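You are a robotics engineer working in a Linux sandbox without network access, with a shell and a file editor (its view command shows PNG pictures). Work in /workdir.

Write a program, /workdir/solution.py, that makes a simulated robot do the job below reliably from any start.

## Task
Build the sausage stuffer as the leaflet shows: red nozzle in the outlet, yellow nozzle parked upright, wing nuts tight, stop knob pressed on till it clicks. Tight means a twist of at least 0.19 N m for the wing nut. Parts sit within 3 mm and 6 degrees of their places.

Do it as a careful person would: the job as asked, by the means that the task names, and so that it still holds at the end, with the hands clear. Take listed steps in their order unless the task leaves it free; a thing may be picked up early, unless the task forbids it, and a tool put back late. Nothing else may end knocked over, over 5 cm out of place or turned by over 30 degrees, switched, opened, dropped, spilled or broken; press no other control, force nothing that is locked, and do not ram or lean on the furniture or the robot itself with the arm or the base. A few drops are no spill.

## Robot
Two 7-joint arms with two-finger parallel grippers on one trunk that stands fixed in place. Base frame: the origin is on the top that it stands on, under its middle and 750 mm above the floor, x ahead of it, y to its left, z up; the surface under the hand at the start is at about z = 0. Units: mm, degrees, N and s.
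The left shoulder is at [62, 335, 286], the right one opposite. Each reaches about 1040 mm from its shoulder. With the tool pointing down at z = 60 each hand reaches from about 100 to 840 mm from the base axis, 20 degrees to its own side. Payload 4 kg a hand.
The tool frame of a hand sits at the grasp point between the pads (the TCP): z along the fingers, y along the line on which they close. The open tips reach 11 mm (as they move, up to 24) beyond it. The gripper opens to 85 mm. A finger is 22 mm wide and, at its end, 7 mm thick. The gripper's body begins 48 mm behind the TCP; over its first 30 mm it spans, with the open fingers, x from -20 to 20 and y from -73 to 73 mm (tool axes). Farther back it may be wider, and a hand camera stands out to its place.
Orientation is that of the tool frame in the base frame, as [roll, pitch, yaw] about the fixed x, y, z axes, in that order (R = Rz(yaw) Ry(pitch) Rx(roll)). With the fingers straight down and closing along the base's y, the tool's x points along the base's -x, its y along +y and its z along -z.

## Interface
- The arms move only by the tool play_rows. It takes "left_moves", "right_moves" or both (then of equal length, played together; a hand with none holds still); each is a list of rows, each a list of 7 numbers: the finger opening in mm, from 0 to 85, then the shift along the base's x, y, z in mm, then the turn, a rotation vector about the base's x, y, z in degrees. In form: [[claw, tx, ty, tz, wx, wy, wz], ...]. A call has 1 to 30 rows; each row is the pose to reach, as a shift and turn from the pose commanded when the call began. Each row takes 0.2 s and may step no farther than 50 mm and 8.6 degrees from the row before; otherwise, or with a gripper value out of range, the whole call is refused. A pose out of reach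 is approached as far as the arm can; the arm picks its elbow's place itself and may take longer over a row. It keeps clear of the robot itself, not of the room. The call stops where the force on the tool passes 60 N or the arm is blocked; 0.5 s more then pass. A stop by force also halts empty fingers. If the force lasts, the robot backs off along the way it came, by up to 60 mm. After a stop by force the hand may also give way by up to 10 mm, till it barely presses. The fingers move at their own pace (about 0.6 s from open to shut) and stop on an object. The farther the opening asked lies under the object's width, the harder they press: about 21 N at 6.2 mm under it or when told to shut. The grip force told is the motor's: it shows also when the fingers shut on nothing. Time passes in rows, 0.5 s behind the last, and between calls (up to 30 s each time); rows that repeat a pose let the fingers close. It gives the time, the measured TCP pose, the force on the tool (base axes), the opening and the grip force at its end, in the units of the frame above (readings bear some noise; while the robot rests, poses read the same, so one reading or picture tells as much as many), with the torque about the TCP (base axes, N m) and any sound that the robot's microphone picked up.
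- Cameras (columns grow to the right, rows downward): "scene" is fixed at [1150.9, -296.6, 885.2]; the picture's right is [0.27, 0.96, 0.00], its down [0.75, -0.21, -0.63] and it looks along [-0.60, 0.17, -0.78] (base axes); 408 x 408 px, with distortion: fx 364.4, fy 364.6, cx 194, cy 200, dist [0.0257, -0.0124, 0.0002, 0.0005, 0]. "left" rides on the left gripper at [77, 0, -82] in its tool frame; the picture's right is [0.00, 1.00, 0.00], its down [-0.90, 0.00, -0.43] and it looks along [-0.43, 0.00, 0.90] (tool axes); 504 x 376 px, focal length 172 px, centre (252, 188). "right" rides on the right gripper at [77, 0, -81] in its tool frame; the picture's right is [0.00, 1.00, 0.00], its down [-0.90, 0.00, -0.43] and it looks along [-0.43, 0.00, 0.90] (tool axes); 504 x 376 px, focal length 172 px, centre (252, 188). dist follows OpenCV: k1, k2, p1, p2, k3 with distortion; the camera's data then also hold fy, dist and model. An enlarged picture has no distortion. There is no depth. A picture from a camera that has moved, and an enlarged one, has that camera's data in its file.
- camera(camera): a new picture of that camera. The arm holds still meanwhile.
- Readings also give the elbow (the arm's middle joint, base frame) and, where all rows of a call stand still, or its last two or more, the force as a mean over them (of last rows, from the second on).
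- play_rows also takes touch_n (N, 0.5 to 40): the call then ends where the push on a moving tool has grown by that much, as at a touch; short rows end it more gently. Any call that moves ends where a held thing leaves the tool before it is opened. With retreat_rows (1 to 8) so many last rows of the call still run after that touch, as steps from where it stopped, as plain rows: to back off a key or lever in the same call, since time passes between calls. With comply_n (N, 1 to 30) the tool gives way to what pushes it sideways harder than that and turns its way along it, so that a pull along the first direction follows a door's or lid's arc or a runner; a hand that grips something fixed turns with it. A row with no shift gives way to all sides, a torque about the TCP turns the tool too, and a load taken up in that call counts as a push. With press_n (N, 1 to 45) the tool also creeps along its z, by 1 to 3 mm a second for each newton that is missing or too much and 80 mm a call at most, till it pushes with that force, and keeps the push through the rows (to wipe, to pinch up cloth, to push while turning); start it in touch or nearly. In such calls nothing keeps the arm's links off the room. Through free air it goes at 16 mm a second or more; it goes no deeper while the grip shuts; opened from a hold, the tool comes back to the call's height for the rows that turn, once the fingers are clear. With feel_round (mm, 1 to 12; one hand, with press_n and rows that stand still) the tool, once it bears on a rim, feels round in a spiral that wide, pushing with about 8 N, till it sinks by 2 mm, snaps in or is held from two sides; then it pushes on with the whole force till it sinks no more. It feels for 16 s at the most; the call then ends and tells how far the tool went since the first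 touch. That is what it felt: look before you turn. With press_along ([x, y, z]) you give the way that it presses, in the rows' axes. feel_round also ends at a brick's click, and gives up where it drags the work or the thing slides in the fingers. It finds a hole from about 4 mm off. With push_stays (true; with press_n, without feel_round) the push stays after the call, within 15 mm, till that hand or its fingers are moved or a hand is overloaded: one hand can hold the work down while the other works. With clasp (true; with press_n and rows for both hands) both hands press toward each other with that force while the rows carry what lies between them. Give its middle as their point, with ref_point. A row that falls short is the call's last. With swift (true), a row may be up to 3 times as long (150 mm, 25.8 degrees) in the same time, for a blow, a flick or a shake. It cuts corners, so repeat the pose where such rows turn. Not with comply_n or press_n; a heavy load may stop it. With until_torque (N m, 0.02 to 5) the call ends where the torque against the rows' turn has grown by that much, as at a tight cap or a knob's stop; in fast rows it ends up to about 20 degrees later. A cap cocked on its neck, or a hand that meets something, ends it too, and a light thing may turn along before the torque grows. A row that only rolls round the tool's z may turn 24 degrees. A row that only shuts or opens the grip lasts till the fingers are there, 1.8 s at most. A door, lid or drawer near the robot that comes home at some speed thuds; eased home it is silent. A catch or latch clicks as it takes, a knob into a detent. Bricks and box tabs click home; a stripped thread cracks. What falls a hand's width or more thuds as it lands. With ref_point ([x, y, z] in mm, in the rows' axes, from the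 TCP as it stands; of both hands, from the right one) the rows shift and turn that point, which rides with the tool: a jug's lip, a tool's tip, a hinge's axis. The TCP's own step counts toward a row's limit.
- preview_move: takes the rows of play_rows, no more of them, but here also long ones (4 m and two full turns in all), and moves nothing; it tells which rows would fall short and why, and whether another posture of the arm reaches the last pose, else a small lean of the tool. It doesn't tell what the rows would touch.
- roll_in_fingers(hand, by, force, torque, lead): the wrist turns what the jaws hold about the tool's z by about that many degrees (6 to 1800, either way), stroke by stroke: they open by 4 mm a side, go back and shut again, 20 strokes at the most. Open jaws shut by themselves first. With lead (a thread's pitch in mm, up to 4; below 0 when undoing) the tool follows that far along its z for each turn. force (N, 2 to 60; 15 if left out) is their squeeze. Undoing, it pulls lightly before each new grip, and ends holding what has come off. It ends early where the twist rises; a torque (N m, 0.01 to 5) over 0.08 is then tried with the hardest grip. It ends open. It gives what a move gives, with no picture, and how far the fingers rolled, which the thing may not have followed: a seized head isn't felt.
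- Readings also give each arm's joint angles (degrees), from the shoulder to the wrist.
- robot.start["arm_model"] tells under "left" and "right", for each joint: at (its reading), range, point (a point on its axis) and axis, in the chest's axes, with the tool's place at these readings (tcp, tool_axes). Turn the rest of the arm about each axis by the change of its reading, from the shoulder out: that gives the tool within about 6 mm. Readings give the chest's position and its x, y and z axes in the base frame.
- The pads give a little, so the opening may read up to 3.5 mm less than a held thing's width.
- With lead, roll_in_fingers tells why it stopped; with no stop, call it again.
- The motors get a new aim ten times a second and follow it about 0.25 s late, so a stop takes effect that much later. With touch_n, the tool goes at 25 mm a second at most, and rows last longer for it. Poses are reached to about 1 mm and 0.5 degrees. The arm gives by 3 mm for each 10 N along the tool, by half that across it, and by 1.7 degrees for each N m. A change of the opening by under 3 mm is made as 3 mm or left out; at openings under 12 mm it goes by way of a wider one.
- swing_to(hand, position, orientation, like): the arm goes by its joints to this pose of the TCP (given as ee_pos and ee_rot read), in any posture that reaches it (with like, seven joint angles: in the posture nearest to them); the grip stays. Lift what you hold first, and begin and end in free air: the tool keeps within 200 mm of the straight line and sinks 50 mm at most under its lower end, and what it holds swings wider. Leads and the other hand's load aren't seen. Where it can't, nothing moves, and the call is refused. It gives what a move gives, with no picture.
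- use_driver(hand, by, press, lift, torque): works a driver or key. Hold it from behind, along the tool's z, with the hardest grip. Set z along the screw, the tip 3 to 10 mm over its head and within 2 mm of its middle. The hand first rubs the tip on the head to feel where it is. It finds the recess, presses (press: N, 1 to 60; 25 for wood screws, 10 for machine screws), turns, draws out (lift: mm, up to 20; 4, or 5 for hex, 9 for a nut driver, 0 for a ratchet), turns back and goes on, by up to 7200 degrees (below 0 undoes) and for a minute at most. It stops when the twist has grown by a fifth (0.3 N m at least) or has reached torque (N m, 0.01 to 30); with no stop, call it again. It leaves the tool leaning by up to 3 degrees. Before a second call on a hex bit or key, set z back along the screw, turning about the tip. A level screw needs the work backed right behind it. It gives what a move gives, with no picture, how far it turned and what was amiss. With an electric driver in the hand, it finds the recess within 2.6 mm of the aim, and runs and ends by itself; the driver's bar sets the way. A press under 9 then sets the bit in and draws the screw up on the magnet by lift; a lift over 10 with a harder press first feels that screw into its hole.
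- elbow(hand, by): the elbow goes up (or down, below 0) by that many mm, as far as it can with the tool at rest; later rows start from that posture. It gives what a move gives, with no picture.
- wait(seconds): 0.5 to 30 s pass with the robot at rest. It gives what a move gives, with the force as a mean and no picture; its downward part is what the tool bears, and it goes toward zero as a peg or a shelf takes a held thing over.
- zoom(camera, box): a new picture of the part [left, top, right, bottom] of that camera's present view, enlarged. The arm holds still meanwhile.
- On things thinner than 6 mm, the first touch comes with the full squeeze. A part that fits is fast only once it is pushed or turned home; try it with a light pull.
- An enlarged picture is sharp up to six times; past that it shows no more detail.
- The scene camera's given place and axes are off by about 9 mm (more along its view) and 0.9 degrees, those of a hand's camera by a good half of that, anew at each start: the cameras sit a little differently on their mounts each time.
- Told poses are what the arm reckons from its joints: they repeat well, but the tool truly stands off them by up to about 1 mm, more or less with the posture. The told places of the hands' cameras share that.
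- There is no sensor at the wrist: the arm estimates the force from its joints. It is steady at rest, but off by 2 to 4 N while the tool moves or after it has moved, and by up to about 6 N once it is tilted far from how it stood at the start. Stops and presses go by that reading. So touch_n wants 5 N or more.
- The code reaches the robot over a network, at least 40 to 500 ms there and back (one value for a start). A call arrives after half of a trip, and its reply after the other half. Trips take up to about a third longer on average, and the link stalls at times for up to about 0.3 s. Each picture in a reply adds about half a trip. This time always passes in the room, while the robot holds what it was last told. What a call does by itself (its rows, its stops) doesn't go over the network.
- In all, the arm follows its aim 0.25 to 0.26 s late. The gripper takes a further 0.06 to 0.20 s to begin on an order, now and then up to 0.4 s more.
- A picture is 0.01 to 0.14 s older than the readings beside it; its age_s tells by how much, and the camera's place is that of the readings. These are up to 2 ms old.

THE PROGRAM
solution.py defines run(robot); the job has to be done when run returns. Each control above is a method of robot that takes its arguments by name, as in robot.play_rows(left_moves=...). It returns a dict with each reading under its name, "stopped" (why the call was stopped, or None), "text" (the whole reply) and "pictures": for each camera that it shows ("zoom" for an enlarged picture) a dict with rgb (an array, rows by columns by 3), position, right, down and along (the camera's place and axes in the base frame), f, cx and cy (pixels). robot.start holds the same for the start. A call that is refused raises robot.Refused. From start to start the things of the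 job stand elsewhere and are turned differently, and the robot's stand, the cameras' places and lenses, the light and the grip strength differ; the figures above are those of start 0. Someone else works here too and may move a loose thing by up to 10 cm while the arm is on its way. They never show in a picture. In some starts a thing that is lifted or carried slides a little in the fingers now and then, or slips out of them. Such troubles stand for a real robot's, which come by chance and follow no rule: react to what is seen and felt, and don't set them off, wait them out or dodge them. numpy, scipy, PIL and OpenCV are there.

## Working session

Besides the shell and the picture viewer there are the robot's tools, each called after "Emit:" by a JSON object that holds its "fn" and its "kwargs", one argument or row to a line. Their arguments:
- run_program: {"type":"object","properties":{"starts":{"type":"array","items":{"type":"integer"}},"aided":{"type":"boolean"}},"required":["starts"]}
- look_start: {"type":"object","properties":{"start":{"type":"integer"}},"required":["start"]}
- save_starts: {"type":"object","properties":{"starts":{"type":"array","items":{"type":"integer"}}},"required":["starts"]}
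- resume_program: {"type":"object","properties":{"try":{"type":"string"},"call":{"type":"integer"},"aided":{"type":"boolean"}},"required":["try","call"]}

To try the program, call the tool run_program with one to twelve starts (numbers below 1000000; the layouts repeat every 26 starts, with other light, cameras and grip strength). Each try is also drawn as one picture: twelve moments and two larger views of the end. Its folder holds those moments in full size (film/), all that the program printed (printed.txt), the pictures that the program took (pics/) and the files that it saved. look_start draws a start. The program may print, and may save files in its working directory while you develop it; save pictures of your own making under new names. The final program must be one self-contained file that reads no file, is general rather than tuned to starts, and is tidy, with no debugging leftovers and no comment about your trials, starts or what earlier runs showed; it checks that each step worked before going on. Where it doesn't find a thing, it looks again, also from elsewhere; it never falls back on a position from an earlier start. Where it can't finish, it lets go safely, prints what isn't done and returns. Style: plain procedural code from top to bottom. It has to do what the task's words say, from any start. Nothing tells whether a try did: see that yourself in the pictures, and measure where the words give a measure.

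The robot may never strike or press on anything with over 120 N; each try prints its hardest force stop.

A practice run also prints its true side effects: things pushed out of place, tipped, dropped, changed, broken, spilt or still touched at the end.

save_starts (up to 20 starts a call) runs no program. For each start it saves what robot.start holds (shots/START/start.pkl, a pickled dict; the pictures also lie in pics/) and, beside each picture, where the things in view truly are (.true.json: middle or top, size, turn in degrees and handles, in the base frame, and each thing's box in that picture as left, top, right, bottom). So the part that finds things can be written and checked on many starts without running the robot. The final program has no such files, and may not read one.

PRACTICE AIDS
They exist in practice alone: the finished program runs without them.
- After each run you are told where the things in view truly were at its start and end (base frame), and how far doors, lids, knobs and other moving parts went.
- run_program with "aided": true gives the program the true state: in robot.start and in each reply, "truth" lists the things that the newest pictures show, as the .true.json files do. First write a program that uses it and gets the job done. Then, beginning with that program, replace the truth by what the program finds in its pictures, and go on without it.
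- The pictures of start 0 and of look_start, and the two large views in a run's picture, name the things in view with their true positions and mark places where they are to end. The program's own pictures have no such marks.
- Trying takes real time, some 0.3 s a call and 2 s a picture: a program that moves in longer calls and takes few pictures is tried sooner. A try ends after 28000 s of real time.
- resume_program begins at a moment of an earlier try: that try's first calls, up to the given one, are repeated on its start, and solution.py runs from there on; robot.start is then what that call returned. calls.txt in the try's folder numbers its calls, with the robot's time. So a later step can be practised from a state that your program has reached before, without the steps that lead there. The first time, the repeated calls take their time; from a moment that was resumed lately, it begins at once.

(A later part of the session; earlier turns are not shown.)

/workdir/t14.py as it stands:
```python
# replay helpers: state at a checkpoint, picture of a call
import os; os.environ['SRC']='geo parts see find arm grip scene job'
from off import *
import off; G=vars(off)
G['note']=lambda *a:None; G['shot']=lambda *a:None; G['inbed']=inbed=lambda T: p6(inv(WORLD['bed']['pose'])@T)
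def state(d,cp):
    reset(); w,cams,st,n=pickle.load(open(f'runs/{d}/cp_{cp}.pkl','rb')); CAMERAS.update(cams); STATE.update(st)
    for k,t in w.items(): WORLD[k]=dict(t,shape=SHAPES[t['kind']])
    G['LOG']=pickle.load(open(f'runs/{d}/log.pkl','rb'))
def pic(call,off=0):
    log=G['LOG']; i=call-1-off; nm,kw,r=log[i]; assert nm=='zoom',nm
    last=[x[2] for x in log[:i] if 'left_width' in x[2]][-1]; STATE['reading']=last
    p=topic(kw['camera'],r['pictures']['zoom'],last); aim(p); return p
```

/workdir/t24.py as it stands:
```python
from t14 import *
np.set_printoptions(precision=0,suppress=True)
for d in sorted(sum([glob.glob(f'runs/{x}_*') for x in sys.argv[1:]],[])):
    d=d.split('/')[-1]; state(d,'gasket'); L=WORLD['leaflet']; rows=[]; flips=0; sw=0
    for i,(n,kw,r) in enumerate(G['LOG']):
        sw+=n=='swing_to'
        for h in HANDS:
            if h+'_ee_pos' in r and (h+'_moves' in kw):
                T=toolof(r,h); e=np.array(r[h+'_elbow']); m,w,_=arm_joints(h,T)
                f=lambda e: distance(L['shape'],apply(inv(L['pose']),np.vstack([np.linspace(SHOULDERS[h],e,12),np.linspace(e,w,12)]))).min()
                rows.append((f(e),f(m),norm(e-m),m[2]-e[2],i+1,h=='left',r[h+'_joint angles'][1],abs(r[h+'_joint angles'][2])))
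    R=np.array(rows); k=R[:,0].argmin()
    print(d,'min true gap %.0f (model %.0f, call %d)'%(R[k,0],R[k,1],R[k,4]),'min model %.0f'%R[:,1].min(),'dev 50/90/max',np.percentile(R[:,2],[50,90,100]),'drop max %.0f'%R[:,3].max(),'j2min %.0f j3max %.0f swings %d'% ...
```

Emit:
{"fn": "run_program", "kwargs": {
  "starts": [433,438,444,446,448,452,454,455]
}}

```text
start 433: the program ran to its end; ended at 1168 s after 499 calls; force stops 0; side effects: none; picture: runs/039_start433/film.png
truly, at the start (base frame, mm): barrel gasket middle [755.0, -365.0, 23.0], turned 135.0 degrees; stuffer barrel middle [583.0, -242.0, 72.0], turned -159.0 degrees; stuffer piston middle [658.0, -418.0, 104.0], turned -33.0 degrees; gear head middle [155.0, 93.0, 38.0], turned -146.0 degrees; thick washer middle [668.0, -102.0, 22.0], turned 135.0 degrees; thick washer middle [629.0, -63.0, 22.0], turned 135.0 degrees; stuffer crank middle [732.0, -208.0, 25.0], turned 135.0 degrees; wide nozzle middle [338.0, 207.0, 34.0], turned 169.0 degrees; thin nozzle middle [409.0, 147.0, 70.0], turned 55.0 degrees; nozzle fork middle [503.0, 63.0, 47.0], turned 135.0 degrees; wing nut middle [474.0, 86.0, 23.0], turned 135.0 degrees; wing nut middle [240.0, -126.0, 11.0], turned -3.0 degrees; stop knob middle [347.0, -35.0, 26.0], turned -106.0 degrees; sausage stuffer leaflet middle [413.0, -463.0, 133.0], turned 129.0 degrees; stuffer bed middle [445.0, -119.0, 113.0], turned 135.0 degrees; stuffer board middle [484.0, -95.0, 16.0], turned 135.0 degrees
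truly, at the end (base frame, mm): barrel gasket middle [460.0, -133.0, 65.0], turned -134.0 degrees; stuffer barrel middle [458.0, -134.0, 128.0], turned -160.0 degrees; stuffer piston middle [459.0, -134.0, 167.0], turned 6.0 degrees; gear head middle [473.0, -149.0, 208.0], turned 135.0 degrees; thick washer middle [412.0, -181.0, 200.0], turned -163.0 degrees; thick washer middle [505.0, -88.0, 201.0], turned -89.0 degrees; stuffer crank middle [528.0, -203.0, 180.0], turned 135.0 degrees; wide nozzle middle [376.0, -51.0, 46.0], turned -50.0 degrees; thin nozzle middle [450.0, -41.0, 84.0], turned 95.0 degrees; nozzle fork middle [393.0, -68.0, 61.0], turned -45.0 degrees; wing nut middle [413.0, -181.0, 212.0], turned 131.0 degrees; wing nut middle [506.0, -87.0, 213.0], turned -9.0 degrees; stop knob middle [459.0, -134.0, 261.0], turned -165.0 degrees; sausage stuffer leaflet middle [413.0, -463.0, 133.0], turned 129.0 degrees
142 barrel: it is not where it was seen
end 1168

start 438: the program ran to its end; ended at 1033 s after 486 calls; force stops 0; side effects: none; picture: runs/039_start438/film.png
truly, at the start (base frame, mm): barrel gasket middle [719.0, -330.0, 23.0], turned 135.0 degrees; stuffer barrel middle [535.0, -284.0, 72.0], turned -159.0 degrees; stuffer piston middle [795.0, -255.0, 104.0], turned -95.0 degrees; gear head middle [170.0, 133.0, 38.0], turned -64.0 degrees; thick washer middle [633.0, -67.0, 22.0], turned 135.0 degrees; thick washer middle [594.0, -28.0, 22.0], turned 135.0 degrees; stuffer crank middle [696.0, -173.0, 25.0], turned 135.0 degrees; wide nozzle middle [302.0, 242.0, 34.0], turned 169.0 degrees; thin nozzle middle [458.0, 157.0, 70.0], turned 135.0 degrees; nozzle fork middle [468.0, 98.0, 47.0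], turned 135.0 degrees; wing nut middle [764.0, -113.0, 11.0], turned -137.0 degrees; wing nut middle [596.0, -223.0, 23.0], turned 22.0 degrees; stop knob middle [383.0, 88.0, 26.0], turned -6.0 degrees; stuffer bed middle [409.0, -84.0, 113.0], turned 135.0 degrees; sausage stuffer leaflet middle [406.0, -457.0, 133.0], turned 126.0 degrees; stuffer board middle [449.0, -60.0, 16.0], turned 135.0 degrees
truly, at the end (base frame, mm): barrel gasket middle [424.0, -100.0, 65.0], turned -135.0 degrees; stuffer barrel middle [424.0, -99.0, 128.0], turned -133.0 degrees; stuffer piston middle [423.0, -100.0, 167.0], turned -69.0 degrees; gear head middle [437.0, -113.0, 208.0], turned 134.0 degrees; thick washer middle [376.0, -145.0, 200.0], turned -158.0 degrees; thick washer middle [471.0, -53.0, 200.0], turned 140.0 degrees; stuffer crank middle [492.0, -170.0, 180.0], turned 134.0 degrees; wide nozzle middle [341.0, -15.0, 46.0], turned -70.0 degrees; thin nozzle middle [416.0, -5.0, 84.0], turned -141.0 degrees; nozzle fork middle [358.0, -33.0, 63.0], turned -46.0 degrees; wing nut middle [376.0, -145.0, 212.0], turned 165.0 degrees; wing nut middle [470.0, -53.0, 212.0], turned -168.0 degrees; stop knob middle [423.0, -100.0, 261.0], turned -60.0 degrees; sausage stuffer leaflet middle [406.0, -457.0, 133.0], turned 126.0 degrees
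end 1032

start 444: the program ran to its end; ended at 1061 s after 516 calls; force stops 0; side effects: none; picture: runs/039_start444/film.png
truly, at the start (base frame, mm): barrel gasket middle [755.0, -295.0, 23.0], turned 135.0 degrees; stuffer barrel middle [543.0, -169.0, 72.0], turned 42.0 degrees; stuffer piston middle [634.0, -244.0, 104.0], turned -41.0 degrees; gear head middle [194.0, 130.0, 38.0], turned -99.0 degrees; thick washer middle [668.0, -32.0, 22.0], turned 135.0 degrees; thick washer middle [629.0, 7.0, 22.0], turned 135.0 degrees; stuffer crank middle [732.0, -137.0, 25.0], turned 135.0 degrees; wide nozzle middle [338.0, 278.0, 34.0], turned 169.0 degrees; thin nozzle middle [392.0, 160.0, 70.0], turned -140.0 degrees; nozzle fork middle [503.0, 133.0, 47.0], turned 135.0 degrees; wing nut middle [584.0, 140.0, 11.0], turned 165.0 degrees; wing nut middle [340.0, -148.0, 8.0], turned 136.0 degrees; stop knob middle [652.0, 74.0, 13.0], turned 131.0 degrees; sausage stuffer leaflet middle [467.0, -412.0, 133.0], turned 136.0 degrees; stuffer bed middle [445.0, -49.0, 113.0], turned 135.0 degrees; stuffer board middle [484.0, -25.0, 16.0], turned 135.0 degrees
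truly, at the end (base frame, mm): barrel gasket middle [459.0, -63.0, 65.0], turned 97.0 degrees; stuffer barrel middle [460.0, -64.0, 128.0], turned 54.0 degrees; stuffer piston middle [459.0, -63.0, 167.0], turned -16.0 degrees; gear head middle [474.0, -78.0, 208.0], turned 135.0 degrees; thick washer middle [413.0, -110.0, 200.0], turned -153.0 degrees; thick washer middle [507.0, -17.0, 200.0], turned 116.0 degrees; stuffer crank middle [529.0, -134.0, 180.0], turned 135.0 degrees; wide nozzle middle [377.0, 19.0, 46.0], turned -49.0 degrees; thin nozzle middle [452.0, 30.0, 84.0], turned -107.0 degrees; nozzle fork middle [394.0, 2.0, 61.0], turned 135.0 degrees; wing nut middle [413.0, -111.0, 212.0], turned 129.0 degrees; wing nut middle [507.0, -17.0, 212.0], turned -118.0 degrees; stop knob middle [459.0, -63.0, 261.0], turned -86.0 degrees; sausage stuffer leaflet middle [467.0, -412.0, 133.0], turned 136.0 degrees
end 1061

start 446: the program ran to its end; ended at 960 s after 471 calls; force stops 0; side effects: none; picture: runs/039_start446/film.png
truly, at the start (base frame, mm): barrel gasket middle [755.0, -295.0, 23.0], turned 135.0 degrees; stuffer barrel middle [619.0, -224.0, 72.0], turned -48.0 degrees; stuffer piston middle [661.0, -371.0, 104.0], turned 135.0 degrees; gear head middle [126.0, 110.0, 38.0], turned 180.0 degrees; thick washer middle [668.0, -32.0, 22.0], turned 135.0 degrees; thick washer middle [629.0, 7.0, 22.0], turned 135.0 degrees; stuffer crank middle [732.0, -137.0, 25.0], turned 135.0 degrees; wide nozzle middle [338.0, 278.0, 34.0], turned 168.0 degrees; thin nozzle middle [230.0, 257.0, 70.0], turned 32.0 degrees; nozzle fork middle [503.0, 133.0, 47.0], turned 135.0 degrees; wing nut middle [514.0, -180.0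, 23.0], turned 30.0 degrees; wing nut middle [328.0, 143.0, 23.0], turned -86.0 degrees; stop knob middle [337.0, 38.0, 26.0], turned 108.0 degrees; sausage stuffer leaflet middle [444.0, -422.0, 133.0], turned 130.0 degrees; stuffer bed middle [445.0, -49.0, 113.0], turned 135.0 degrees; stuffer board middle [484.0, -25.0, 16.0], turned 135.0 degrees
truly, at the end (base frame, mm): barrel gasket middle [460.0, -64.0, 65.0], turned -112.0 degrees; stuffer barrel middle [459.0, -63.0, 128.0], turned -29.0 degrees; stuffer piston middle [458.0, -63.0, 167.0], turned 171.0 degrees; gear head middle [473.0, -77.0, 208.0], turned 135.0 degrees; thick washer middle [412.0, -109.0, 200.0], turned -175.0 degrees; thick washer middle [505.0, -16.0, 200.0], turned 123.0 degrees; stuffer crank middle [529.0, -132.0, 180.0], turned 135.0 degrees; wide nozzle middle [376.0, 20.0, 46.0], turned -28.0 degrees; thin nozzle middle [451.0, 29.0, 84.0], turned 93.0 degrees; nozzle fork middle [394.0, 3.0, 61.0], turned 135.0 degrees; wing nut middle [506.0, -17.0, 212.0], turned -44.0 degrees; wing nut middle [413.0, -110.0, 212.0], turned 32.0 degrees; stop knob middle [458.0, -63.0, 261.0], turned 62.0 degrees; sausage stuffer leaflet middle [444.0, -422.0, 133.0], turned 130.0 degrees
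end 960

start 448: the program ran to its end; ended at 982 s after 495 calls; force stops 0; side effects: none; picture: runs/039_start448/film.png
truly, at the start (base frame, mm): barrel gasket middle [755.0, -295.0, 23.0], turned 135.0 degrees; stuffer barrel middle [579.0, -246.0, 72.0], turned -173.0 degrees; stuffer piston middle [670.0, -358.0, 104.0], turned 50.0 degrees; gear head middle [194.0, 195.0, 38.0], turned 113.0 degrees; thick washer middle [668.0, -32.0, 22.0], turned 135.0 degrees; thick washer middle [629.0, 7.0, 22.0], turned 135.0 degrees; stuffer crank middle [732.0, -137.0, 25.0], turned 135.0 degrees; wide nozzle middle [338.0, 278.0, 34.0], turned 169.0 degrees; thin nozzle middle [598.0, 139.0, 58.0], turned 141.0 degrees; nozzle fork middle [503.0, 133.0, 47.0], turned 135.0 degrees; wing nut middle [548.0, -125.0, 23.0], turned 173.0 degrees; wing nut middle [721.0, 0.0, 11.0], turned 26.0 degrees; stop knob middle [570.0, -7.0, 26.0], turned -168.0 degrees; sausage stuffer leaflet middle [466.0, -406.0, 133.0], turned 138.0 degrees; stuffer bed middle [445.0, -49.0, 113.0], turned 135.0 degrees; stuffer board middle [484.0, -25.0, 16.0], turned 135.0 degrees
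truly, at the end (base frame, mm): barrel gasket middle [460.0, -64.0, 65.0], turned 125.0 degrees; stuffer barrel middle [459.0, -63.0, 128.0], turned -147.0 degrees; stuffer piston middle [459.0, -62.0, 167.0], turned 88.0 degrees; gear head middle [474.0, -77.0, 208.0], turned 135.0 degrees; thick washer middle [412.0, -110.0, 200.0], turned -168.0 degrees; thick washer middle [506.0, -16.0, 200.0], turned 155.0 degrees; stuffer crank middle [530.0, -133.0, 180.0], turned 135.0 degrees; wide nozzle middle [377.0, 20.0, 46.0], turned -88.0 degrees; thin nozzle middle [451.0, 30.0, 84.0], turned -116.0 degrees; nozzle fork middle [394.0, 3.0, 61.0], turned 135.0 degrees; wing nut middle [413.0, -110.0, 212.0], turned 5.0 degrees; wing nut middle [506.0, -17.0, 212.0], turned 168.0 degrees; stop knob middle [459.0, -62.0, 261.0], turned -162.0 degrees; sausage stuffer leaflet middle [466.0, -406.0, 133.0], turned 138.0 degrees
end 982

start 452: the program ran to its end; ended at 1022 s after 482 calls; force stops 0; side effects: none; picture: runs/039_start452/film.png
truly, at the start (base frame, mm): barrel gasket middle [755.0, -224.0, 23.0], turned 135.0 degrees; stuffer barrel middle [606.0, -121.0, 72.0], turned -132.0 degrees; stuffer piston middle [668.0, -278.0, 104.0], turned 51.0 degrees; gear head middle [170.0, 209.0, 38.0], turned 82.0 degrees; thick washer middle [668.0, 39.0, 22.0], turned 135.0 degrees; thick washer middle [629.0, 78.0, 22.0], turned 135.0 degrees; stuffer crank middle [732.0, -66.0, 25.0], turned 135.0 degrees; wide nozzle middle [338.0, 348.0, 34.0], turned 169.0 degrees; thin nozzle middle [575.0, 214.0, 58.0], turned -75.0 degrees; nozzle fork middle [503.0, 204.0, 47.0], turned 135.0 degrees; wing nut middle [527.0, 165.0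, 23.0], turned -135.0 degrees; wing nut middle [481.0, 313.0, 11.0], turned 59.0 degrees; stop knob middle [574.0, -193.0, 26.0], turned 31.0 degrees; sausage stuffer leaflet middle [426.0, -333.0, 133.0], turned 133.0 degrees; stuffer bed middle [445.0, 22.0, 113.0], turned 135.0 degrees; stuffer board middle [484.0, 46.0, 16.0], turned 135.0 degrees
truly, at the end (base frame, mm): barrel gasket middle [458.0, 8.0, 65.0], turned 92.0 degrees; stuffer barrel middle [459.0, 7.0, 128.0], turned -115.0 degrees; stuffer piston middle [458.0, 8.0, 167.0], turned 86.0 degrees; gear head middle [473.0, -6.0, 208.0], turned 135.0 degrees; thick washer middle [413.0, -39.0, 200.0], turned 21.0 degrees; thick washer middle [505.0, 54.0, 200.0], turned -175.0 degrees; stuffer crank middle [529.0, -62.0, 180.0], turned 135.0 degrees; wide nozzle middle [376.0, 90.0, 46.0], turned -124.0 degrees; thin nozzle middle [451.0, 101.0, 84.0], turned 28.0 degrees; nozzle fork middle [394.0, 74.0, 61.0], turned -45.0 degrees; wing nut middle [506.0, 54.0, 212.0], turned -80.0 degrees; wing nut middle [412.0, -39.0, 212.0], turned 97.0 degrees; stop knob middle [458.0, 8.0, 261.0], turned 44.0 degrees; sausage stuffer leaflet middle [426.0, -333.0, 133.0], turned 133.0 degrees
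end 1022

start 454: the program ran to its end; ended at 1225 s after 506 calls; force stops 0; side effects: none; picture: runs/039_start454/film.png
truly, at the start (base frame, mm): barrel gasket middle [755.0, -224.0, 23.0], turned 135.0 degrees; stuffer barrel middle [645.0, -160.0, 72.0], turned -138.0 degrees; stuffer piston middle [661.0, -300.0, 104.0], turned 135.0 degrees; gear head middle [254.0, 184.0, 38.0], turned 103.0 degrees; thick washer middle [668.0, 39.0, 22.0], turned 135.0 degrees; thick washer middle [629.0, 78.0, 22.0], turned 135.0 degrees; stuffer crank middle [732.0, -66.0, 25.0], turned 135.0 degrees; wide nozzle middle [338.0, 348.0, 34.0], turned 169.0 degrees; thin nozzle middle [137.0, 300.0, 70.0], turned -127.0 degrees; nozzle fork middle [503.0, 204.0, 47.0], turned 135.0 degrees; wing nut middle [458.0, 327.0, 15.0], turned -37.0 degrees; wing nut middle [528.0, -70.0, 23.0], turned -93.0 degrees; stop knob middle [564.0, -116.0, 26.0], turned 179.0 degrees; sausage stuffer leaflet middle [471.0, -321.0, 133.0], turned 135.0 degrees; stuffer bed middle [445.0, 22.0, 113.0], turned 135.0 degrees; stuffer board middle [484.0, 46.0, 16.0], turned 135.0 degrees
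truly, at the end (base frame, mm): barrel gasket middle [460.0, 7.0, 65.0], turned -134.0 degrees; stuffer barrel middle [459.0, 8.0, 128.0], turned -105.0 degrees; stuffer piston middle [459.0, 8.0, 167.0], turned 176.0 degrees; gear head middle [473.0, -6.0, 208.0], turned 135.0 degrees; thick washer middle [413.0, -39.0, 200.0], turned 61.0 degrees; thick washer middle [506.0, 54.0, 200.0], turned -167.0 degrees; stuffer crank middle [530.0, -61.0, 180.0], turned 135.0 degrees; wide nozzle middle [376.0, 90.0, 46.0], turned -128.0 degrees; thin nozzle middle [452.0, 101.0, 84.0], turned 22.0 degrees; nozzle fork middle [395.0, 73.0, 61.0], turned -45.0 degrees; wing nut middle [506.0, 54.0, 212.0], turned 109.0 degrees; wing nut middle [413.0, -39.0, 212.0], turned 108.0 degrees; stop knob middle [459.0, 8.0, 261.0], turned -166.0 degrees; sausage stuffer leaflet middle [471.0, -321.0, 133.0], turned 135.0 degrees
1100 fork: it slipped out of the fingers
end 1225

start 455: the program ran to its end; ended at 1001 s after 504 calls; force stops 0; side effects: none; picture: runs/039_start455/film.png
truly, at the start (base frame, mm): barrel gasket middle [755.0, -436.0, 23.0], turned 135.0 degrees; stuffer barrel middle [646.0, -366.0, 72.0], turned 9.0 degrees; stuffer piston middle [661.0, -512.0, 104.0], turned 135.0 degrees; gear head middle [266.0, -13.0, 38.0], turned 0.0 degrees; thick washer middle [668.0, -173.0, 22.0], turned 135.0 degrees; thick washer middle [629.0, -134.0, 22.0], turned 135.0 degrees; stuffer crank middle [732.0, -279.0, 25.0], turned 135.0 degrees; wide nozzle middle [338.0, 136.0, 34.0], turned 169.0 degrees; thin nozzle middle [520.0, -44.0, 70.0], turned 52.0 degrees; nozzle fork middle [503.0, -8.0, 47.0], turned 135.0 degrees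; wing nut middle [474.0, 113.0, 11.0], turned 52.0 degrees; wing nut middle [237.0, -177.0, 12.0], turned -89.0 degrees; stop knob middle [543.0, -273.0, 26.0], turned 148.0 degrees; sausage stuffer leaflet middle [417.0, -532.0, 133.0], turned 134.0 degrees; stuffer bed middle [445.0, -190.0, 113.0], turned 135.0 degrees; stuffer board middle [484.0, -166.0, 16.0], turned 135.0 degrees
truly, at the end (base frame, mm): barrel gasket middle [460.0, -205.0, 65.0], turned -139.0 degrees; stuffer barrel middle [459.0, -205.0, 128.0], turned 33.0 degrees; stuffer piston middle [458.0, -204.0, 167.0], turned 167.0 degrees; gear head middle [473.0, -219.0, 208.0], turned 135.0 degrees; thick washer middle [413.0, -250.0, 200.0], turned -159.0 degrees; thick washer middle [505.0, -157.0, 200.0], turned 143.0 degrees; stuffer crank middle [529.0, -274.0, 180.0], turned 135.0 degrees; wide nozzle middle [376.0, -122.0, 46.0], turned -21.0 degrees; thin nozzle middle [451.0, -112.0, 84.0], turned 117.0 degrees; nozzle fork middle [395.0, -138.0, 61.0], turned 136.0 degrees; wing nut middle [413.0, -251.0, 212.0], turned -167.0 degrees; wing nut middle [506.0, -158.0, 212.0], turned 128.0 degrees; stop knob middle [458.0, -204.0, 261.0], turned -128.0 degrees; sausage stuffer leaflet middle [417.0, -532.0, 133.0], turned 134.0 degrees
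end 1001
```

```bash
cd /workdir; python3 t24.py 039 2>&1 | tail -20; grep -n "inspect fork\|tamp\|slide fork" runs/039_start*/printed.txt | cut -c1-220; cat an.py | head -40
```

```text
039_start433 min true gap 91 (model 92, call 45) min model 92 dev 50/90/max [ 36. 108. 160.] drop max 76 j2min -8 j3max 77 swings 2
039_start438 min true gap 100 (model 100, call 47) min model 100 dev 50/90/max [ 33. 203. 333.] drop max 161 j2min -15 j3max 103 swings 3
039_start444 min true gap 101 (model 101, call 261) min model 100 dev 50/90/max [ 37. 165. 179.] drop max 75 j2min -16 j3max 73 swings 3
039_start446 min true gap 89 (model 89, call 379) min model 89 dev 50/90/max [ 34. 193. 314.] drop max 157 j2min -16 j3max 98 swings 3
039_start448 min true gap 98 (model 95, call 403) min model 95 dev 50/90/max [ 36. 193. 307.] drop max 152 j2min -16 j3max 97 swings 3
039_start452 min true gap 102 (model 101, call 438) min model 100 dev 50/90/max [ 44. 203. 238.] drop max 109 j2min -18 j3max 86 swings 3
039_start454 min true gap 121 (model 121, call 188) min model 120 dev 50/90/max [ 41. 191. 234.] drop max 106 j2min -18 j3max 85 swings 3
039_start455 min true gap 104 (model 104, call 58) min model 104 dev 50/90/max [ 32. 240. 336.] drop max 161 j2min -0 j3max 104 swings 2
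# condensed anomalies of runs: python3 an.py 022 [starts]
import sys,glob,re,os
for d in sorted(glob.glob(f'/workdir/runs/{sys.argv[1]}_start*')):
    if len(sys.argv)>2 and d.split('start')[-1] not in sys.argv[2:]: continue
    if not os.path.exists(d+'/notes.txt'): continue
    L=[re.sub(' +',' ',l.rstrip()).replace('[ ','[') for l in open(d+'/notes.txt')]
    print('==',d.split('/')[-1],L[-1][:60] if L else '')
    ins=[];tight=False;st=[];takes=[]
    for l in L:
        m=re.match(r'\[(\d+) (\d+)s\] (.*)',l)
        if not m: print(l[:200]); continue
        c,t,x=m.groups(); w=x.split(); show=False; fl=lambda s:[float(v) for v in re.findall(r'-?\d+\.\d*|-?\d+',s)]
        if w[0] in ('PRINT','DROP','TRUTH','closer','in') or 'out of reach' in x or 'since the first touch' in x or 'thud' in x or 'crack' in x or w[0] in('elbow',) or 'Traceback' in x: show=True
        if w[0]=='swing_to' and int(c)>4: show=True
        if w[0]=='found' and float(x.split('[')[0].split()[-1])<0.75: show=True
        if w[0]=='confirm':
            v=fl(x[x.index('['):]); show=v[6]<0.75 or max(map(abs,v[:3]))>5
        if w[0]=='held': v=fl(x[x.index('['):]); show=v[6]<0.7 or max(map(abs,v[:6]))>2.5
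        if w[0]=='bed': v=fl(x); show=(v[6]<0.7 and v[7]>150) or max(map(abs,v[:6]))>2
        if w[0]=='line': v=fl(x[x.index('['):]); show=v[6]<0.65 or max(map(abs,v[:6]))>2
        if w[0]=='slide': v=fl(x[x.index('short'):]); show=v[0]>2 or max(map(abs,v[1:4]))>10
        if w[0]=='nut': v=fl(x[x.index('['):]); show=v[6]<0.85
        if w[0]=='rolled': v=fl(x); show=max(map(abs,v[:2]))>8
        if w[0]=='inspect':
            n=x.split(' gap')[0].split(); v=fl(x[x.index('gap'):]); ins.append('%s%s %s/%.1f/%.0f'%(n[1][:3],n[2] if len(n)>3 and n[2].isdigit() else '',n[-1][:4],v[0],v[1]))
        if w[0]=='checkpoint' and w[1]=='tighten': st.append('|')
        if w[0]=='stroke': st.append('%s:%.0f%s'%(w[2],float(w[6]),'!' if w[7]=='True' else '') if float(w[6])<170 or w[7]=='True' else w[2])
        if w[0]=='tamp': ins.append('TAMP')
        if w[0]=='set': ins.append('(set %s)'%w[2])
        if 'heard' in x: ins.append('<'+x[x.index('heard')+7:][:12]+'>')
        if show: print('  ',l[:170])
    print('  ',', '.join(ins)); print('   strokes',' '.join(st))
```

View /workdir/runs/039_start438/film.png

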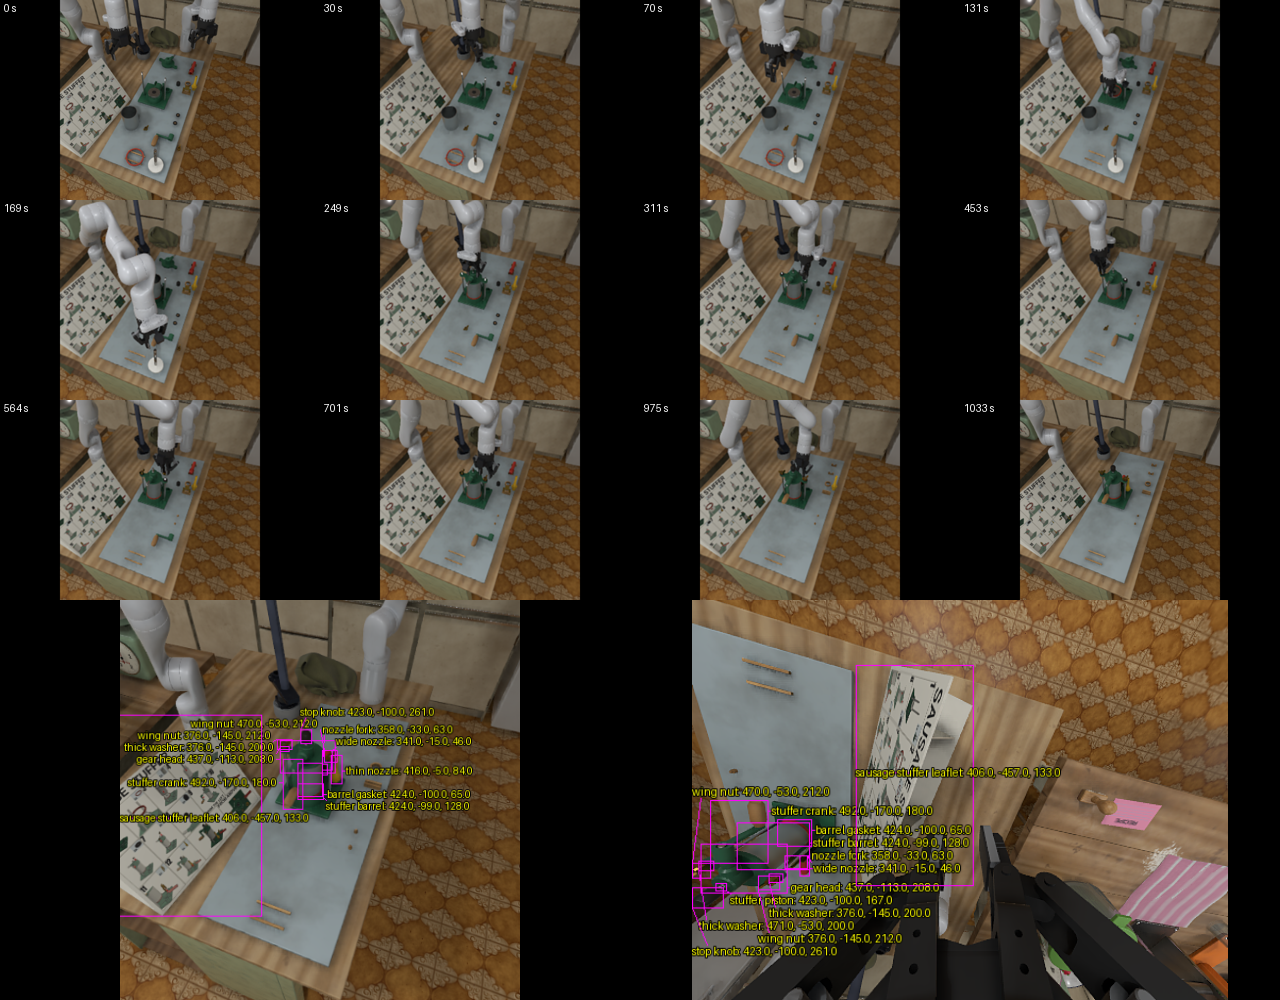

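```bash
cd /workdir && python3 an.py 039 | grep -v "\] elbow" | cut -c1-330; grep -h "fork" runs/039_start438/notes.txt | cut -c1-220
```

```text
== 039_start433 [499 1168s] end cpu 119
   [61 142s] confirm barrel [-11.14 3.41 0.7 0.21 -0.35 -0. ] 0.14 [-173.21 -18.65 -0. 0.19 -0.04 57.09]
   [61 142s] PRINT barrel: it is not where it was seen
   [70 160s] closer barrel 0.96 [-222.63 -29.62 -0.74 0.18 -0.03 -132.77]
   [184 388s] held nut [-0.14 0.17 -0.11] [0.05 -0.49 0.31] 0.53
   [278 649s] held nut [-0.15 0.27 -0.16] [0.47 0.22 1.4 ] 0.55
   [282 660s] held nut [0.2 -0.05 0.04] [-0.21 -0.17 -0.59] 0.69
   gas 1.19/1.4/0, bar 1.04/0.7/0, pis 0.67/0.9/0, hea 0.96/0.5/0, was1 0.91/0.4/0, was2 0.90/0.4/0, (set nut), (set nut), <snap | stopp>, kno 0.82/0.6/0, cra 0.92/3.8/2, TAMP, cra 0.76/1.1/2, red 1.11/0.1/2, for 1.15/1.7/2, yel 1.09/1.5/1
   strokes 1 1 1 1 1 1 1 1 1 1 1 1 2 2 2 2 2 2 2:156 2:154 2:36 2:155 2:24 | 2:150 1:-0! 2:23!
== 039_start438 [486 1032s] end cpu 122
   [54 126s] bed [2.08 -0.25 0.37 0. 0. 0.28] 1.01 1928.85
   [231 467s] rolled F [-0.1 -8.4 -2.4] moved [-0.9 -1.7 -0.3] T [-0.09, 0.53, 0.02]
   [243 500s] rolled F [-1.2 -9.2 -1.5] moved [-1.3 -1.8 -0.5] T [-0.16, 0.13, -0.02]
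   [462 975s] slide fork short 24.47 F [2. -1.5 0.4] w 26.10
   [463 988s] play_rows the right tool went since the first touch: [-1.2, -3.2, -23.0] | stopped in row 2 (right hand): it sank and bears again, or is held from two sides; t
   gas 1.19/1.6/0, bar 1.00/0.7/0, pis 1.04/1.3/0, hea 0.93/0.2/1, was1 0.94/0.4/1, was2 0.92/1.0/1, (set nut), <snap | stopp>, kno 0.90/0.5/0, cra 0.94/4.3/3, TAMP, cra 0.80/0.9/2, red 1.09/1.4/2, for 1.13/2.3/0, yel 1.06/1.2/0
   strokes 1 1 1 1 1 1 1 1 1 1 2 2 2 2 2 2 2 2 2 | 2 1 2 1:39! 2:27!
== 039_start444 [516 1061s] end cpu 210
   [50 114s] closer nut 2 1.15 [24.15 133.68 -3.97 -57.78 -84.88 -83.23]
   [57 133s] closer knob 0.85 [-39.53 -219.33 -0.01 66.25 -71.26 66.17]
   [278 578s] closer nut 2 1.28 [18.37 -167.03 -0.37 0.01 0.09 -95.65]
   [457 964s] bed [-0.2 0.49 0.05 -0. -0. 0.16] 0.35 172.51
   gas 1.18/0.8/0, bar 1.03/0.4/0, pis 0.89/0.6/0, hea 0.99/0.6/0, was1 0.93/0.4/0, was2 0.93/0.1/0, (set nut), (set nut), (set knob), <snap | stopp>, kno 0.90/0.8/0, cra 0.95/5.3/2, TAMP, cra 0.79/1.1/2, red 1.10/0.5/2, for 1.20/1.6/2, yel 1.09/0.6/0
   strokes 1 1 1 1 1 1 1 1 1 1 2 2 2 2 2 2 2 2 2 2 2 | 2:79! 1:150 2:0! 1:28!
== 039_start446 [471 960s] end cpu 116
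   gas 1.21/1.5/0, bar 1.01/0.5/0, pis 0.87/0.8/0, hea 1.04/0.8/0, was1 0.95/0.8/0, was2 0.95/0.8/0, (set nut), <snap | stopp>, kno 0.92/1.0/0, cra 0.95/5.2/3, TAMP, cra 0.82/0.9/2, red 1.13/1.2/2, for 1.25/1.5/3, yel 1.12/0.7/0
   strokes 1 1 1 1 1 1 1 1 1 1 2 2 2 2 2 2 2 2 2 2 2 | 2:76! 1:153 2:1! 1:24!
== 039_start448 [495 982s] end cpu 151
   [265 505s] held nut [0.34 -0.14 0.68] [-0.07 -0.34 -0.26] 0.63
   [437 874s] bed [-1.69 0.54 0.57 -0. -0. 0.15] 0.59 203.90
   [467 924s] slide fork short 23.55 F [-0.2 1.8 1.8] w 26.10
   [468 934s] play_rows the right tool went since the first touch: [5.0, -0.9, -22.3] | stopped in row 2 (right hand): it sank and bears again, or is held from two sides; th
   gas 1.18/0.7/0, bar 0.94/2.8/0, pis 0.83/1.0/0, hea 0.92/0.8/0, was1 0.94/0.8/0, was2 0.93/0.8/0, (set nut), (set nut), <snap | stopp>, kno 0.91/0.8/0, cra 0.95/6.2/3, TAMP, cra 0.79/2.1/2, red 1.11/0.1/2, for 1.24/1.5/3, yel 1.10/1.5/1
   strokes 1 1 1 1 1 1 1 1 1 1 2 2 2 2 2 2 2 2 2 2 | 2 1 2:46! 1:33! 2:2!
== 039_start452 [482 1022s] end cpu 142
   [106 213s] held head [1.47 -0.43 2.65] [0.06 2.94 0.3 ] 1.04
   [146 286s] confirm washer 2 [-0.56 0. 7.78 0.02 0.08 0. ] 0.99 [-69.92 -170.92 7.65 -0.01 0.16 16.62]
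   [171 332s] held nut [-0.24 0.02 -0.14] [-0.06 0.31 0.07] 0.16
   [173 337s] held nut [-0.13 0.34 0.02] [0.68 -0.13 0.31] 0.39
   [252 552s] held nut [-0.17 0.21 0. ] [-0.26 -0.5 0.2 ] 0.45
   [449 960s] held fork [-0.89 -0.58 5.83] [0.19 -3.04 -0.02] 1.30
   gas 1.17/1.3/1, bar 1.06/0.2/0, pis 0.81/0.5/0, hea 0.94/0.7/0, was1 0.92/0.2/0, was2 0.91/0.5/0, (set nut), (set nut), <snap | stopp>, kno 0.91/0.4/0, cra 0.94/4.4/2, TAMP, cra 0.75/1.2/2, red 1.13/1.7/2, for 1.27/1.7/1, yel 1.11/1.3/1
   strokes 1 1 1 1 1 1 1 1 1 1 1 2 2 2 2 2 2 2 2 2 2 2 | 2:47! 1:35! 2:2!
== 039_start454 [506 1225s] end cpu 314
   [43 78s] found nut 2 0.69 [227.75 -217.67 -3.99 57.85 2.59 8.2 ]
   [43 78s] found nut 2 0.69 [227.75 -217.67 -3.99 57.85 2.59 8.2 ]
   [47 120s] closer knob 0.98 [-161.58 13.35 -0.48 0.31 -0.15 -125.24]
   [52 139s] closer nut 2 1.17 [226.45 -216.72 -4.3 10.6 80.45 -146.84]
   [131 316s] line head held [1.35 0.14 1.88] [0.13 2.06 0.31] 1.00 bed [0.12 0.11 0.01] 0.99
   [151 361s] held washer [0.44 1.05 0.22] [0.18 -0.15 0. ] 0.66
   [163 383s] confirm washer 2 [-2.37 0.74 6.29 0.06 0.22 0. ] 0.99 [-69.68 -169.21 7.76 0.06 0.12 -55.29]
   [428 1048s] bed [-0.62 0.99 0.19 0. -0. 0.32] 0.51 186.38
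   [451 1100s] PRINT fork: it slipped out of the fingers
   [463 1127s] closer fork 1.29 [109.59 -168. -1.72 0.18 -2.18 0.02]
   gas 1.20/1.2/0, bar 1.08/0.4/0, pis 0.80/0.6/0, hea 0.92/0.6/0, was1 0.95/0.4/0, was2 0.94/1.0/0, (set nut), (set nut), <snap | stopp>, kno 0.89/0.4/0, cra 1.05/4.2/2, TAMP, cra 0.78/1.0/3, red 1.12/0.6/2, for 1.21/1.0/1, yel 1.09/1.4/0
   strokes 1 1 1 1 1 1 1 1 1 1 2 2 2 2 2 2 2 2 2 2 | 2 1 2:37! 1:32!
== 039_start455 [504 1001s] end cpu 142
   [47 110s] closer nut 2 1.14 [176.42 134.81 -11.66 -0.08 17.74 134.11]
   [52 130s] confirm gasket [-0.97 0.1 5.72 -0.05 -0.12 0. ] 1.16 [-372.57 -44.66 7.34 0.36 0.48 172.84]
   [199 369s] held nut [0.05 0.1 0.16] [0.19 0.09 0.54] 0.64
   [275 546s] held nut [-0.55 -0.19 -0.25] [-0.13 0.41 -0.11] 0.56
   [277 550s] held nut [-0.05 0.43 0.2 ] [0.22 -0.11 -0.34] 0.53
   gas 1.21/1.1/0, bar 1.02/0.8/0, pis 0.83/1.4/0, hea 0.90/0.6/0, was1 0.96/0.4/0, was2 0.96/0.6/0, (set nut), (set nut), <snap | stopp>, kno 0.92/1.2/0, cra 0.95/3.0/2, TAMP, cra 0.79/0.9/3, red 1.12/0.6/3, for 1.22/1.6/2, yel 1.12/1.8/0
   strokes 1 1 1 1 1 1 1 1 1 1 2 2 2 2 2 2 2 2 2 2 2 | 2:68! 1:154 2:1! 1:24!
[43 73s] found fork 0.97 [ 109.51 -170.92   -1.23    0.01   -2.04   -0.06]
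[435 929s] checkpoint fork cpu 114
[435 929s] take fork right cost 2.27 span 26 lean 17.04
[439 940s] confirm fork [-0.03 -1.25  0.6   0.1   0.15 -0.05] 1.26 [ 111.7  -168.78   -0.45    3.48   -0.11 -178.95]
[442 945s] confirm fork [-0.12  0.06 -0.23 -0.02  0.12 -0.11] 1.17 [ 111.83 -168.84   -0.68    3.66   -0.07 -179.05]
[450 960s] held fork [-0.23  0.24 -0.12] [-0.14  0.99  0.02] 1.24
[452 963s] line fork held [-0.06 -0.11 -0.02] [-0.34 -0.19 -0.07] 1.13 bed [0.04 0.05 0.05] 0.78
[454 965s] line fork held [-0.01  0.15  0.24] [-0.42 -0.55  0.03] 1.15 bed [-0.14  0.02 -0.02] 0.77
[456 966s] line fork held [-0.07  0.2   0.05] [-0.16  0.13 -0.01] 1.19 bed [-0.29  0.23  0.09] 0.76
[458 968s] line fork held [-0.09  0.02  0.04] [-0.07 -0.16 -0.06] 1.19 bed [-0.1   0.05  0.11] 0.78
[460 970s] line fork held [0.04 0.03 0.18] [ 0.02  0.22 -0.12] 1.13 bed [-0.01  0.03  0.08] 0.78
[462 975s] slide fork short 24.47 F [ 2.  -1.5  0.4] w 26.10
[464 989s] slide fork short 0.90 F [ 0.1 -2.   6.2] w 26.10
[467 993s] inspect fork 1.13 gap 2.31 tilt 0.27 [93.09  0.59 16.22 -0.04 -0.04  0.26]
```

```bash
cd /workdir && for d in runs/039_start*; do echo $d $(grep -c "\] elbow [lr]" $d/notes.txt); done; grep -h "\] elbow [lr]" runs/039_start438/notes.txt | cut -c1-260
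```

```text
runs/039_start433 16
runs/039_start438 16
runs/039_start444 18
runs/039_start446 12
runs/039_start448 18
runs/039_start452 12
runs/039_start454 12
runs/039_start455 16
[112 222s] elbow right hand out of reach, approached as far as the arm can: row 1
[112 222s] elbow right [ 213.9 -113.9  613. ] [144.1 -99.  628.1] [122.43 -94.1  627.8 ] 1.90 [-0.2  0.3 -0.4] [ 71.  36.  -6. 101.   6.  44.  36.]
[211 414s] elbow right hand out of reach, approached as far as the arm can: row 1
[211 414s] elbow right [ 347.  -459.1  564.9] [ 175.  -348.9  690.1] [ 134.35 -289.13  698.31] 3.30 [-0.8 -0.6 -0.5] [ -6.  17. -45. 103.  13.  66.  76.]
[256 535s] elbow right hand out of reach, approached as far as the arm can: row 1
[256 535s] elbow right [ 362.  -458.1  550.1] [ 153.1 -315.9  696. ] [ 135.98 -287.96  697.9 ] 4.60 [-0.8 -0.5 -0.3] [ 12.  13. -22. 104.   5.  63.  78.]
[315 681s] elbow right hand out of reach, approached as far as the arm can: row 1
[315 681s] elbow right [ 361.1 -346.   579.9] [ 242.2 -242.1  654.9] [ 225.74 -219.91  657.08] 3.40 [-0.2 -0.1 -0.2] [ 27.  29. -11.  80.   5.  72.  85.]
[322 701s] elbow right hand out of reach, approached as far as the arm can: row 1
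[322 701s] elbow right [ 394. -356.  541.] [ 242.2 -244.1  656. ] [ 224.63 -220.38  657.7 ] 3.80 [-0.5 -0.1 -0.2] [ 27.  29. -11.  81.   6.  71.  85.]
[330 724s] elbow right hand out of reach, approached as far as the arm can: row 1
[330 724s] elbow right [ 373.  -457.9  537.3] [ 168.  -334.1  693. ] [ 136.58 -287.36  697.72] 3.80 [-0.3 -0.5 -0.2] [  1.  15. -36. 104.  10.  64.  73.]
[340 751s] elbow right hand out of reach, approached as far as the arm can: row 1
[340 751s] elbow right [ 384.9 -353.   551.8] [ 226.9 -221.1  656.7] [ 225.22 -219.04  657.04] 4.20 [-0.2  0.2  0.3] [35. 28.  1. 80.  0. 72. 89.]
[421 898s] elbow right hand out of reach, approached as far as the arm can: row 1
[421 898s] elbow right [287.9 -47.  497.2] [235. -30. 523.] [190.34 -12.79 528.29] 1.80 [ 0.5 -0.4  0.1] [ 61.  56. -16.  61.  16.  65.  58.]
```

```bash
cd /workdir && grep -H "inspect fork" runs/03[2-9]_start*/notes.txt | sed 's/runs\///; s/\/notes.txt//' | cut -c1-150 | awk '{print}' | tail -60; echo; grep -H "slide fork" runs/03[2-9]_start*/notes.txt | awk '$6>3' | cut -c1-150
```

```text
032_start200:[416 866s] inspect fork 1.23 gap 0.41 tilt 0.58 [93.17  0.32 13.75  0.32 -0.11 -0.47]
032_start202:[441 901s] inspect fork 1.21 gap 0.42 tilt 0.44 [93.14 -0.19 13.84 -0.02  0.01 -0.44]
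032_start203:[486 1029s] inspect fork 1.16 gap 1.01 tilt 1.06 [92.96 -0.42 13.09  0.01  0.87 -0.62]
032_start205:[451 933s] inspect fork 1.21 gap 1.69 tilt 2.45 [91.87 -0.07 12.44 -0.16  2.44  0.1 ]
032_start209:[424 856s] inspect fork 1.22 gap 1.47 tilt 2.11 [92.27  0.36 12.68  0.02  2.11 -0.02]
032_start222:[430 919s] inspect fork 1.15 gap 2.07 tilt 2.93 [91.98 -0.18 12.11  0.31  2.91 -0.15]
032_start224:[417 930s] inspect fork 1.19 gap 1.70 tilt 2.86 [91.68 -0.52 12.49 -0.36  2.82  0.26]
032_start225:[429 1083s] inspect fork 1.14 gap 1.31 tilt 0.43 [93.19 -0.3  12.79 -0.15  0.38  0.11]
033_start206:[457 921s] inspect fork 1.19 gap 1.38 tilt 1.05 [93.11 -0.98 13.07  0.18  0.71 -0.75]
033_start207:[516 1152s] inspect fork 1.17 gap 1.75 tilt 0.46 [93.36 -0.4  15.61  0.38 -0.22 -0.12]
033_start210:[587 1394s] inspect fork 1.19 gap 1.26 tilt 1.41 [93.06  0.77 13.04 -0.58  0.95  0.85]
033_start235:[420 981s] inspect fork 1.09 gap 1.81 tilt 1.55 [92.58 -0.32 12.23  0.34  1.51  0.1 ]
033_start248:[441 990s] inspect fork 1.17 gap 0.74 tilt 1.12 [93.04 -0.   13.31  0.28  0.98 -0.45]
033_start261:[404 840s] inspect fork 1.04 gap 1.69 tilt 1.38 [92.61 -0.28 12.34  0.52  1.26 -0.25]
033_start277:[426 945s] inspect fork 1.14 gap 1.63 tilt 1.73 [92.38 -0.25 12.44  0.02  1.72  0.16]
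033_start285:[447 1074s] inspect fork 1.15 gap 1.42 tilt 0.64 [93.42 -0.11 12.64 -0.34 -0.41  0.35]
034_start312:[523 1273s] inspect fork 1.30 gap 0.78 tilt 0.59 [92.25  0.3  13.29  0.2   0.44 -0.34]
034_start318:[368 854s] inspect fork 1.13 gap 1.52 tilt 1.73 [92.36 -0.51 12.64  0.5   1.64 -0.22]
034_start324:[428 893s] inspect fork 1.21 gap 1.74 tilt 2.67 [92.05  0.57 12.54 -0.24  2.62  0.4 ]
034_start327:[355 793s] inspect fork 1.14 gap 0.81 tilt 1.61 [92.55  0.31 13.3  -0.25  1.44  0.67]
034_start334:[385 903s] inspect fork 1.22 gap 1.94 tilt 3.45 [91.18  0.82 12.29  0.33  3.43  0.16]
036_start338:[471 1014s] inspect fork 1.17 gap 1.83 tilt 2.96 [91.74  0.15 12.41 -0.31  2.94  0.14]
036_start341:[413 880s] inspect fork 1.19 gap 1.44 tilt 1.57 [92.59  0.45 12.65  0.28  1.52 -0.26]
036_start342:[431 838s] inspect fork 1.22 gap 0.50 tilt 0.65 [93.28  0.   13.73  0.06 -0.12  0.63]
036_start344:[458 1050s] inspect fork 1.17 gap 1.58 tilt 1.68 [92.69  0.05 12.43 -0.5   1.54  0.46]
036_start345:[429 965s] inspect fork 1.21 gap 1.85 tilt 2.39 [92.24 -0.38 12.28  0.44  2.34  0.12]
036_start348:[451 946s] inspect fork 1.22 gap 1.79 tilt 2.18 [92.24 -0.78 12.49  0.19  2.16  0.24]
036_start350:[499 1190s] inspect fork 1.20 gap 0.97 tilt 0.76 [93.83  0.39 13.31 -0.   -0.76 -0.06]
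036_start351:[445 930s] inspect fork 1.17 gap 1.08 tilt 1.11 [92.78 -0.41 13.    0.16  1.08 -0.18]
037_start401:[459 953s] inspect fork 1.23 gap 1.59 tilt 2.70 [91.84 -0.16 12.6  -0.57  2.64  0.07]
037_start410:[608 1196s] inspect fork 1.18 gap 1.76 tilt 2.02 [92.01  0.4  12.4  -0.21  2.01 -0.04]
037_start413:[410 844s] inspect fork 1.17 gap 0.90 tilt 0.32 [93.34 -0.15 13.22  0.16 -0.28 -0.06]
037_start416:[482 1160s] inspect fork 1.13 gap 1.63 tilt 1.35 [92.37 -0.6  12.5  -0.23  1.33 -0.05]
037_start419:[385 919s] inspect fork 1.19 gap 2.29 tilt 1.63 [93.42  0.03 16.2   1.46 -0.66 -0.32]
039_start433:[472 1117s] inspect fork 1.15 gap 1.66 tilt 2.34 [92.16  0.44 12.54  0.31  2.32  0.12]
039_start438:[467 993s] inspect fork 1.13 gap 2.31 tilt 0.27 [93.09  0.59 16.22 -0.04 -0.04  0.26]
039_start444:[494 1024s] inspect fork 1.20 gap 1.57 tilt 2.47 [92.09 -0.34 12.64  0.02  2.46  0.23]
039_start446:[448 921s] inspect fork 1.25 gap 1.48 tilt 2.79 [92.33 -0.29 12.63  0.47  2.75 -0.01]
039_start448:[472 938s] inspect fork 1.24 gap 1.48 tilt 2.54 [91.93  0.29 12.73  0.19  2.52 -0.27]
039_start452:[459 976s] inspect fork 1.27 gap 1.70 tilt 0.65 [93.17  0.09 15.66 -0.23  0.49  0.36]
039_start454:[484 1174s] inspect fork 1.21 gap 1.03 tilt 0.62 [93.33 -0.76 13.48  0.14 -0.41 -0.46]
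039_start455:[481 963s] inspect fork 1.22 gap 1.63 tilt 2.17 [92.37 -0.39 12.48  0.59  2.04  0.45]

runs/034_start327/notes.txt:[350 776s] slide fork short 23.18 F [1.2 1.2 1.9] w 25.90
runs/036_start338/notes.txt:[466 997s] slide fork short 23.36 F [1.3 0.2 1.6] w 26.10
runs/037_start416/notes.txt:[411 984s] slide fork short 26.40 F [-4.7  2.3  3.8] w 25.90
runs/037_start416/notes.txt:[414 1004s] slide fork short 21.52 F [-4.3  4.9  2.6] w 25.90
runs/037_start419/notes.txt:[380 896s] slide fork short 23.94 F [0.5 1.3 3.1] w 26.00
runs/039_start438/notes.txt:[462 975s] slide fork short 24.47 F [ 2.  -1.5  0.4] w 26.10
runs/039_start448/notes.txt:[467 924s] slide fork short 23.55 F [-0.2  1.8  1.8] w 26.10
```

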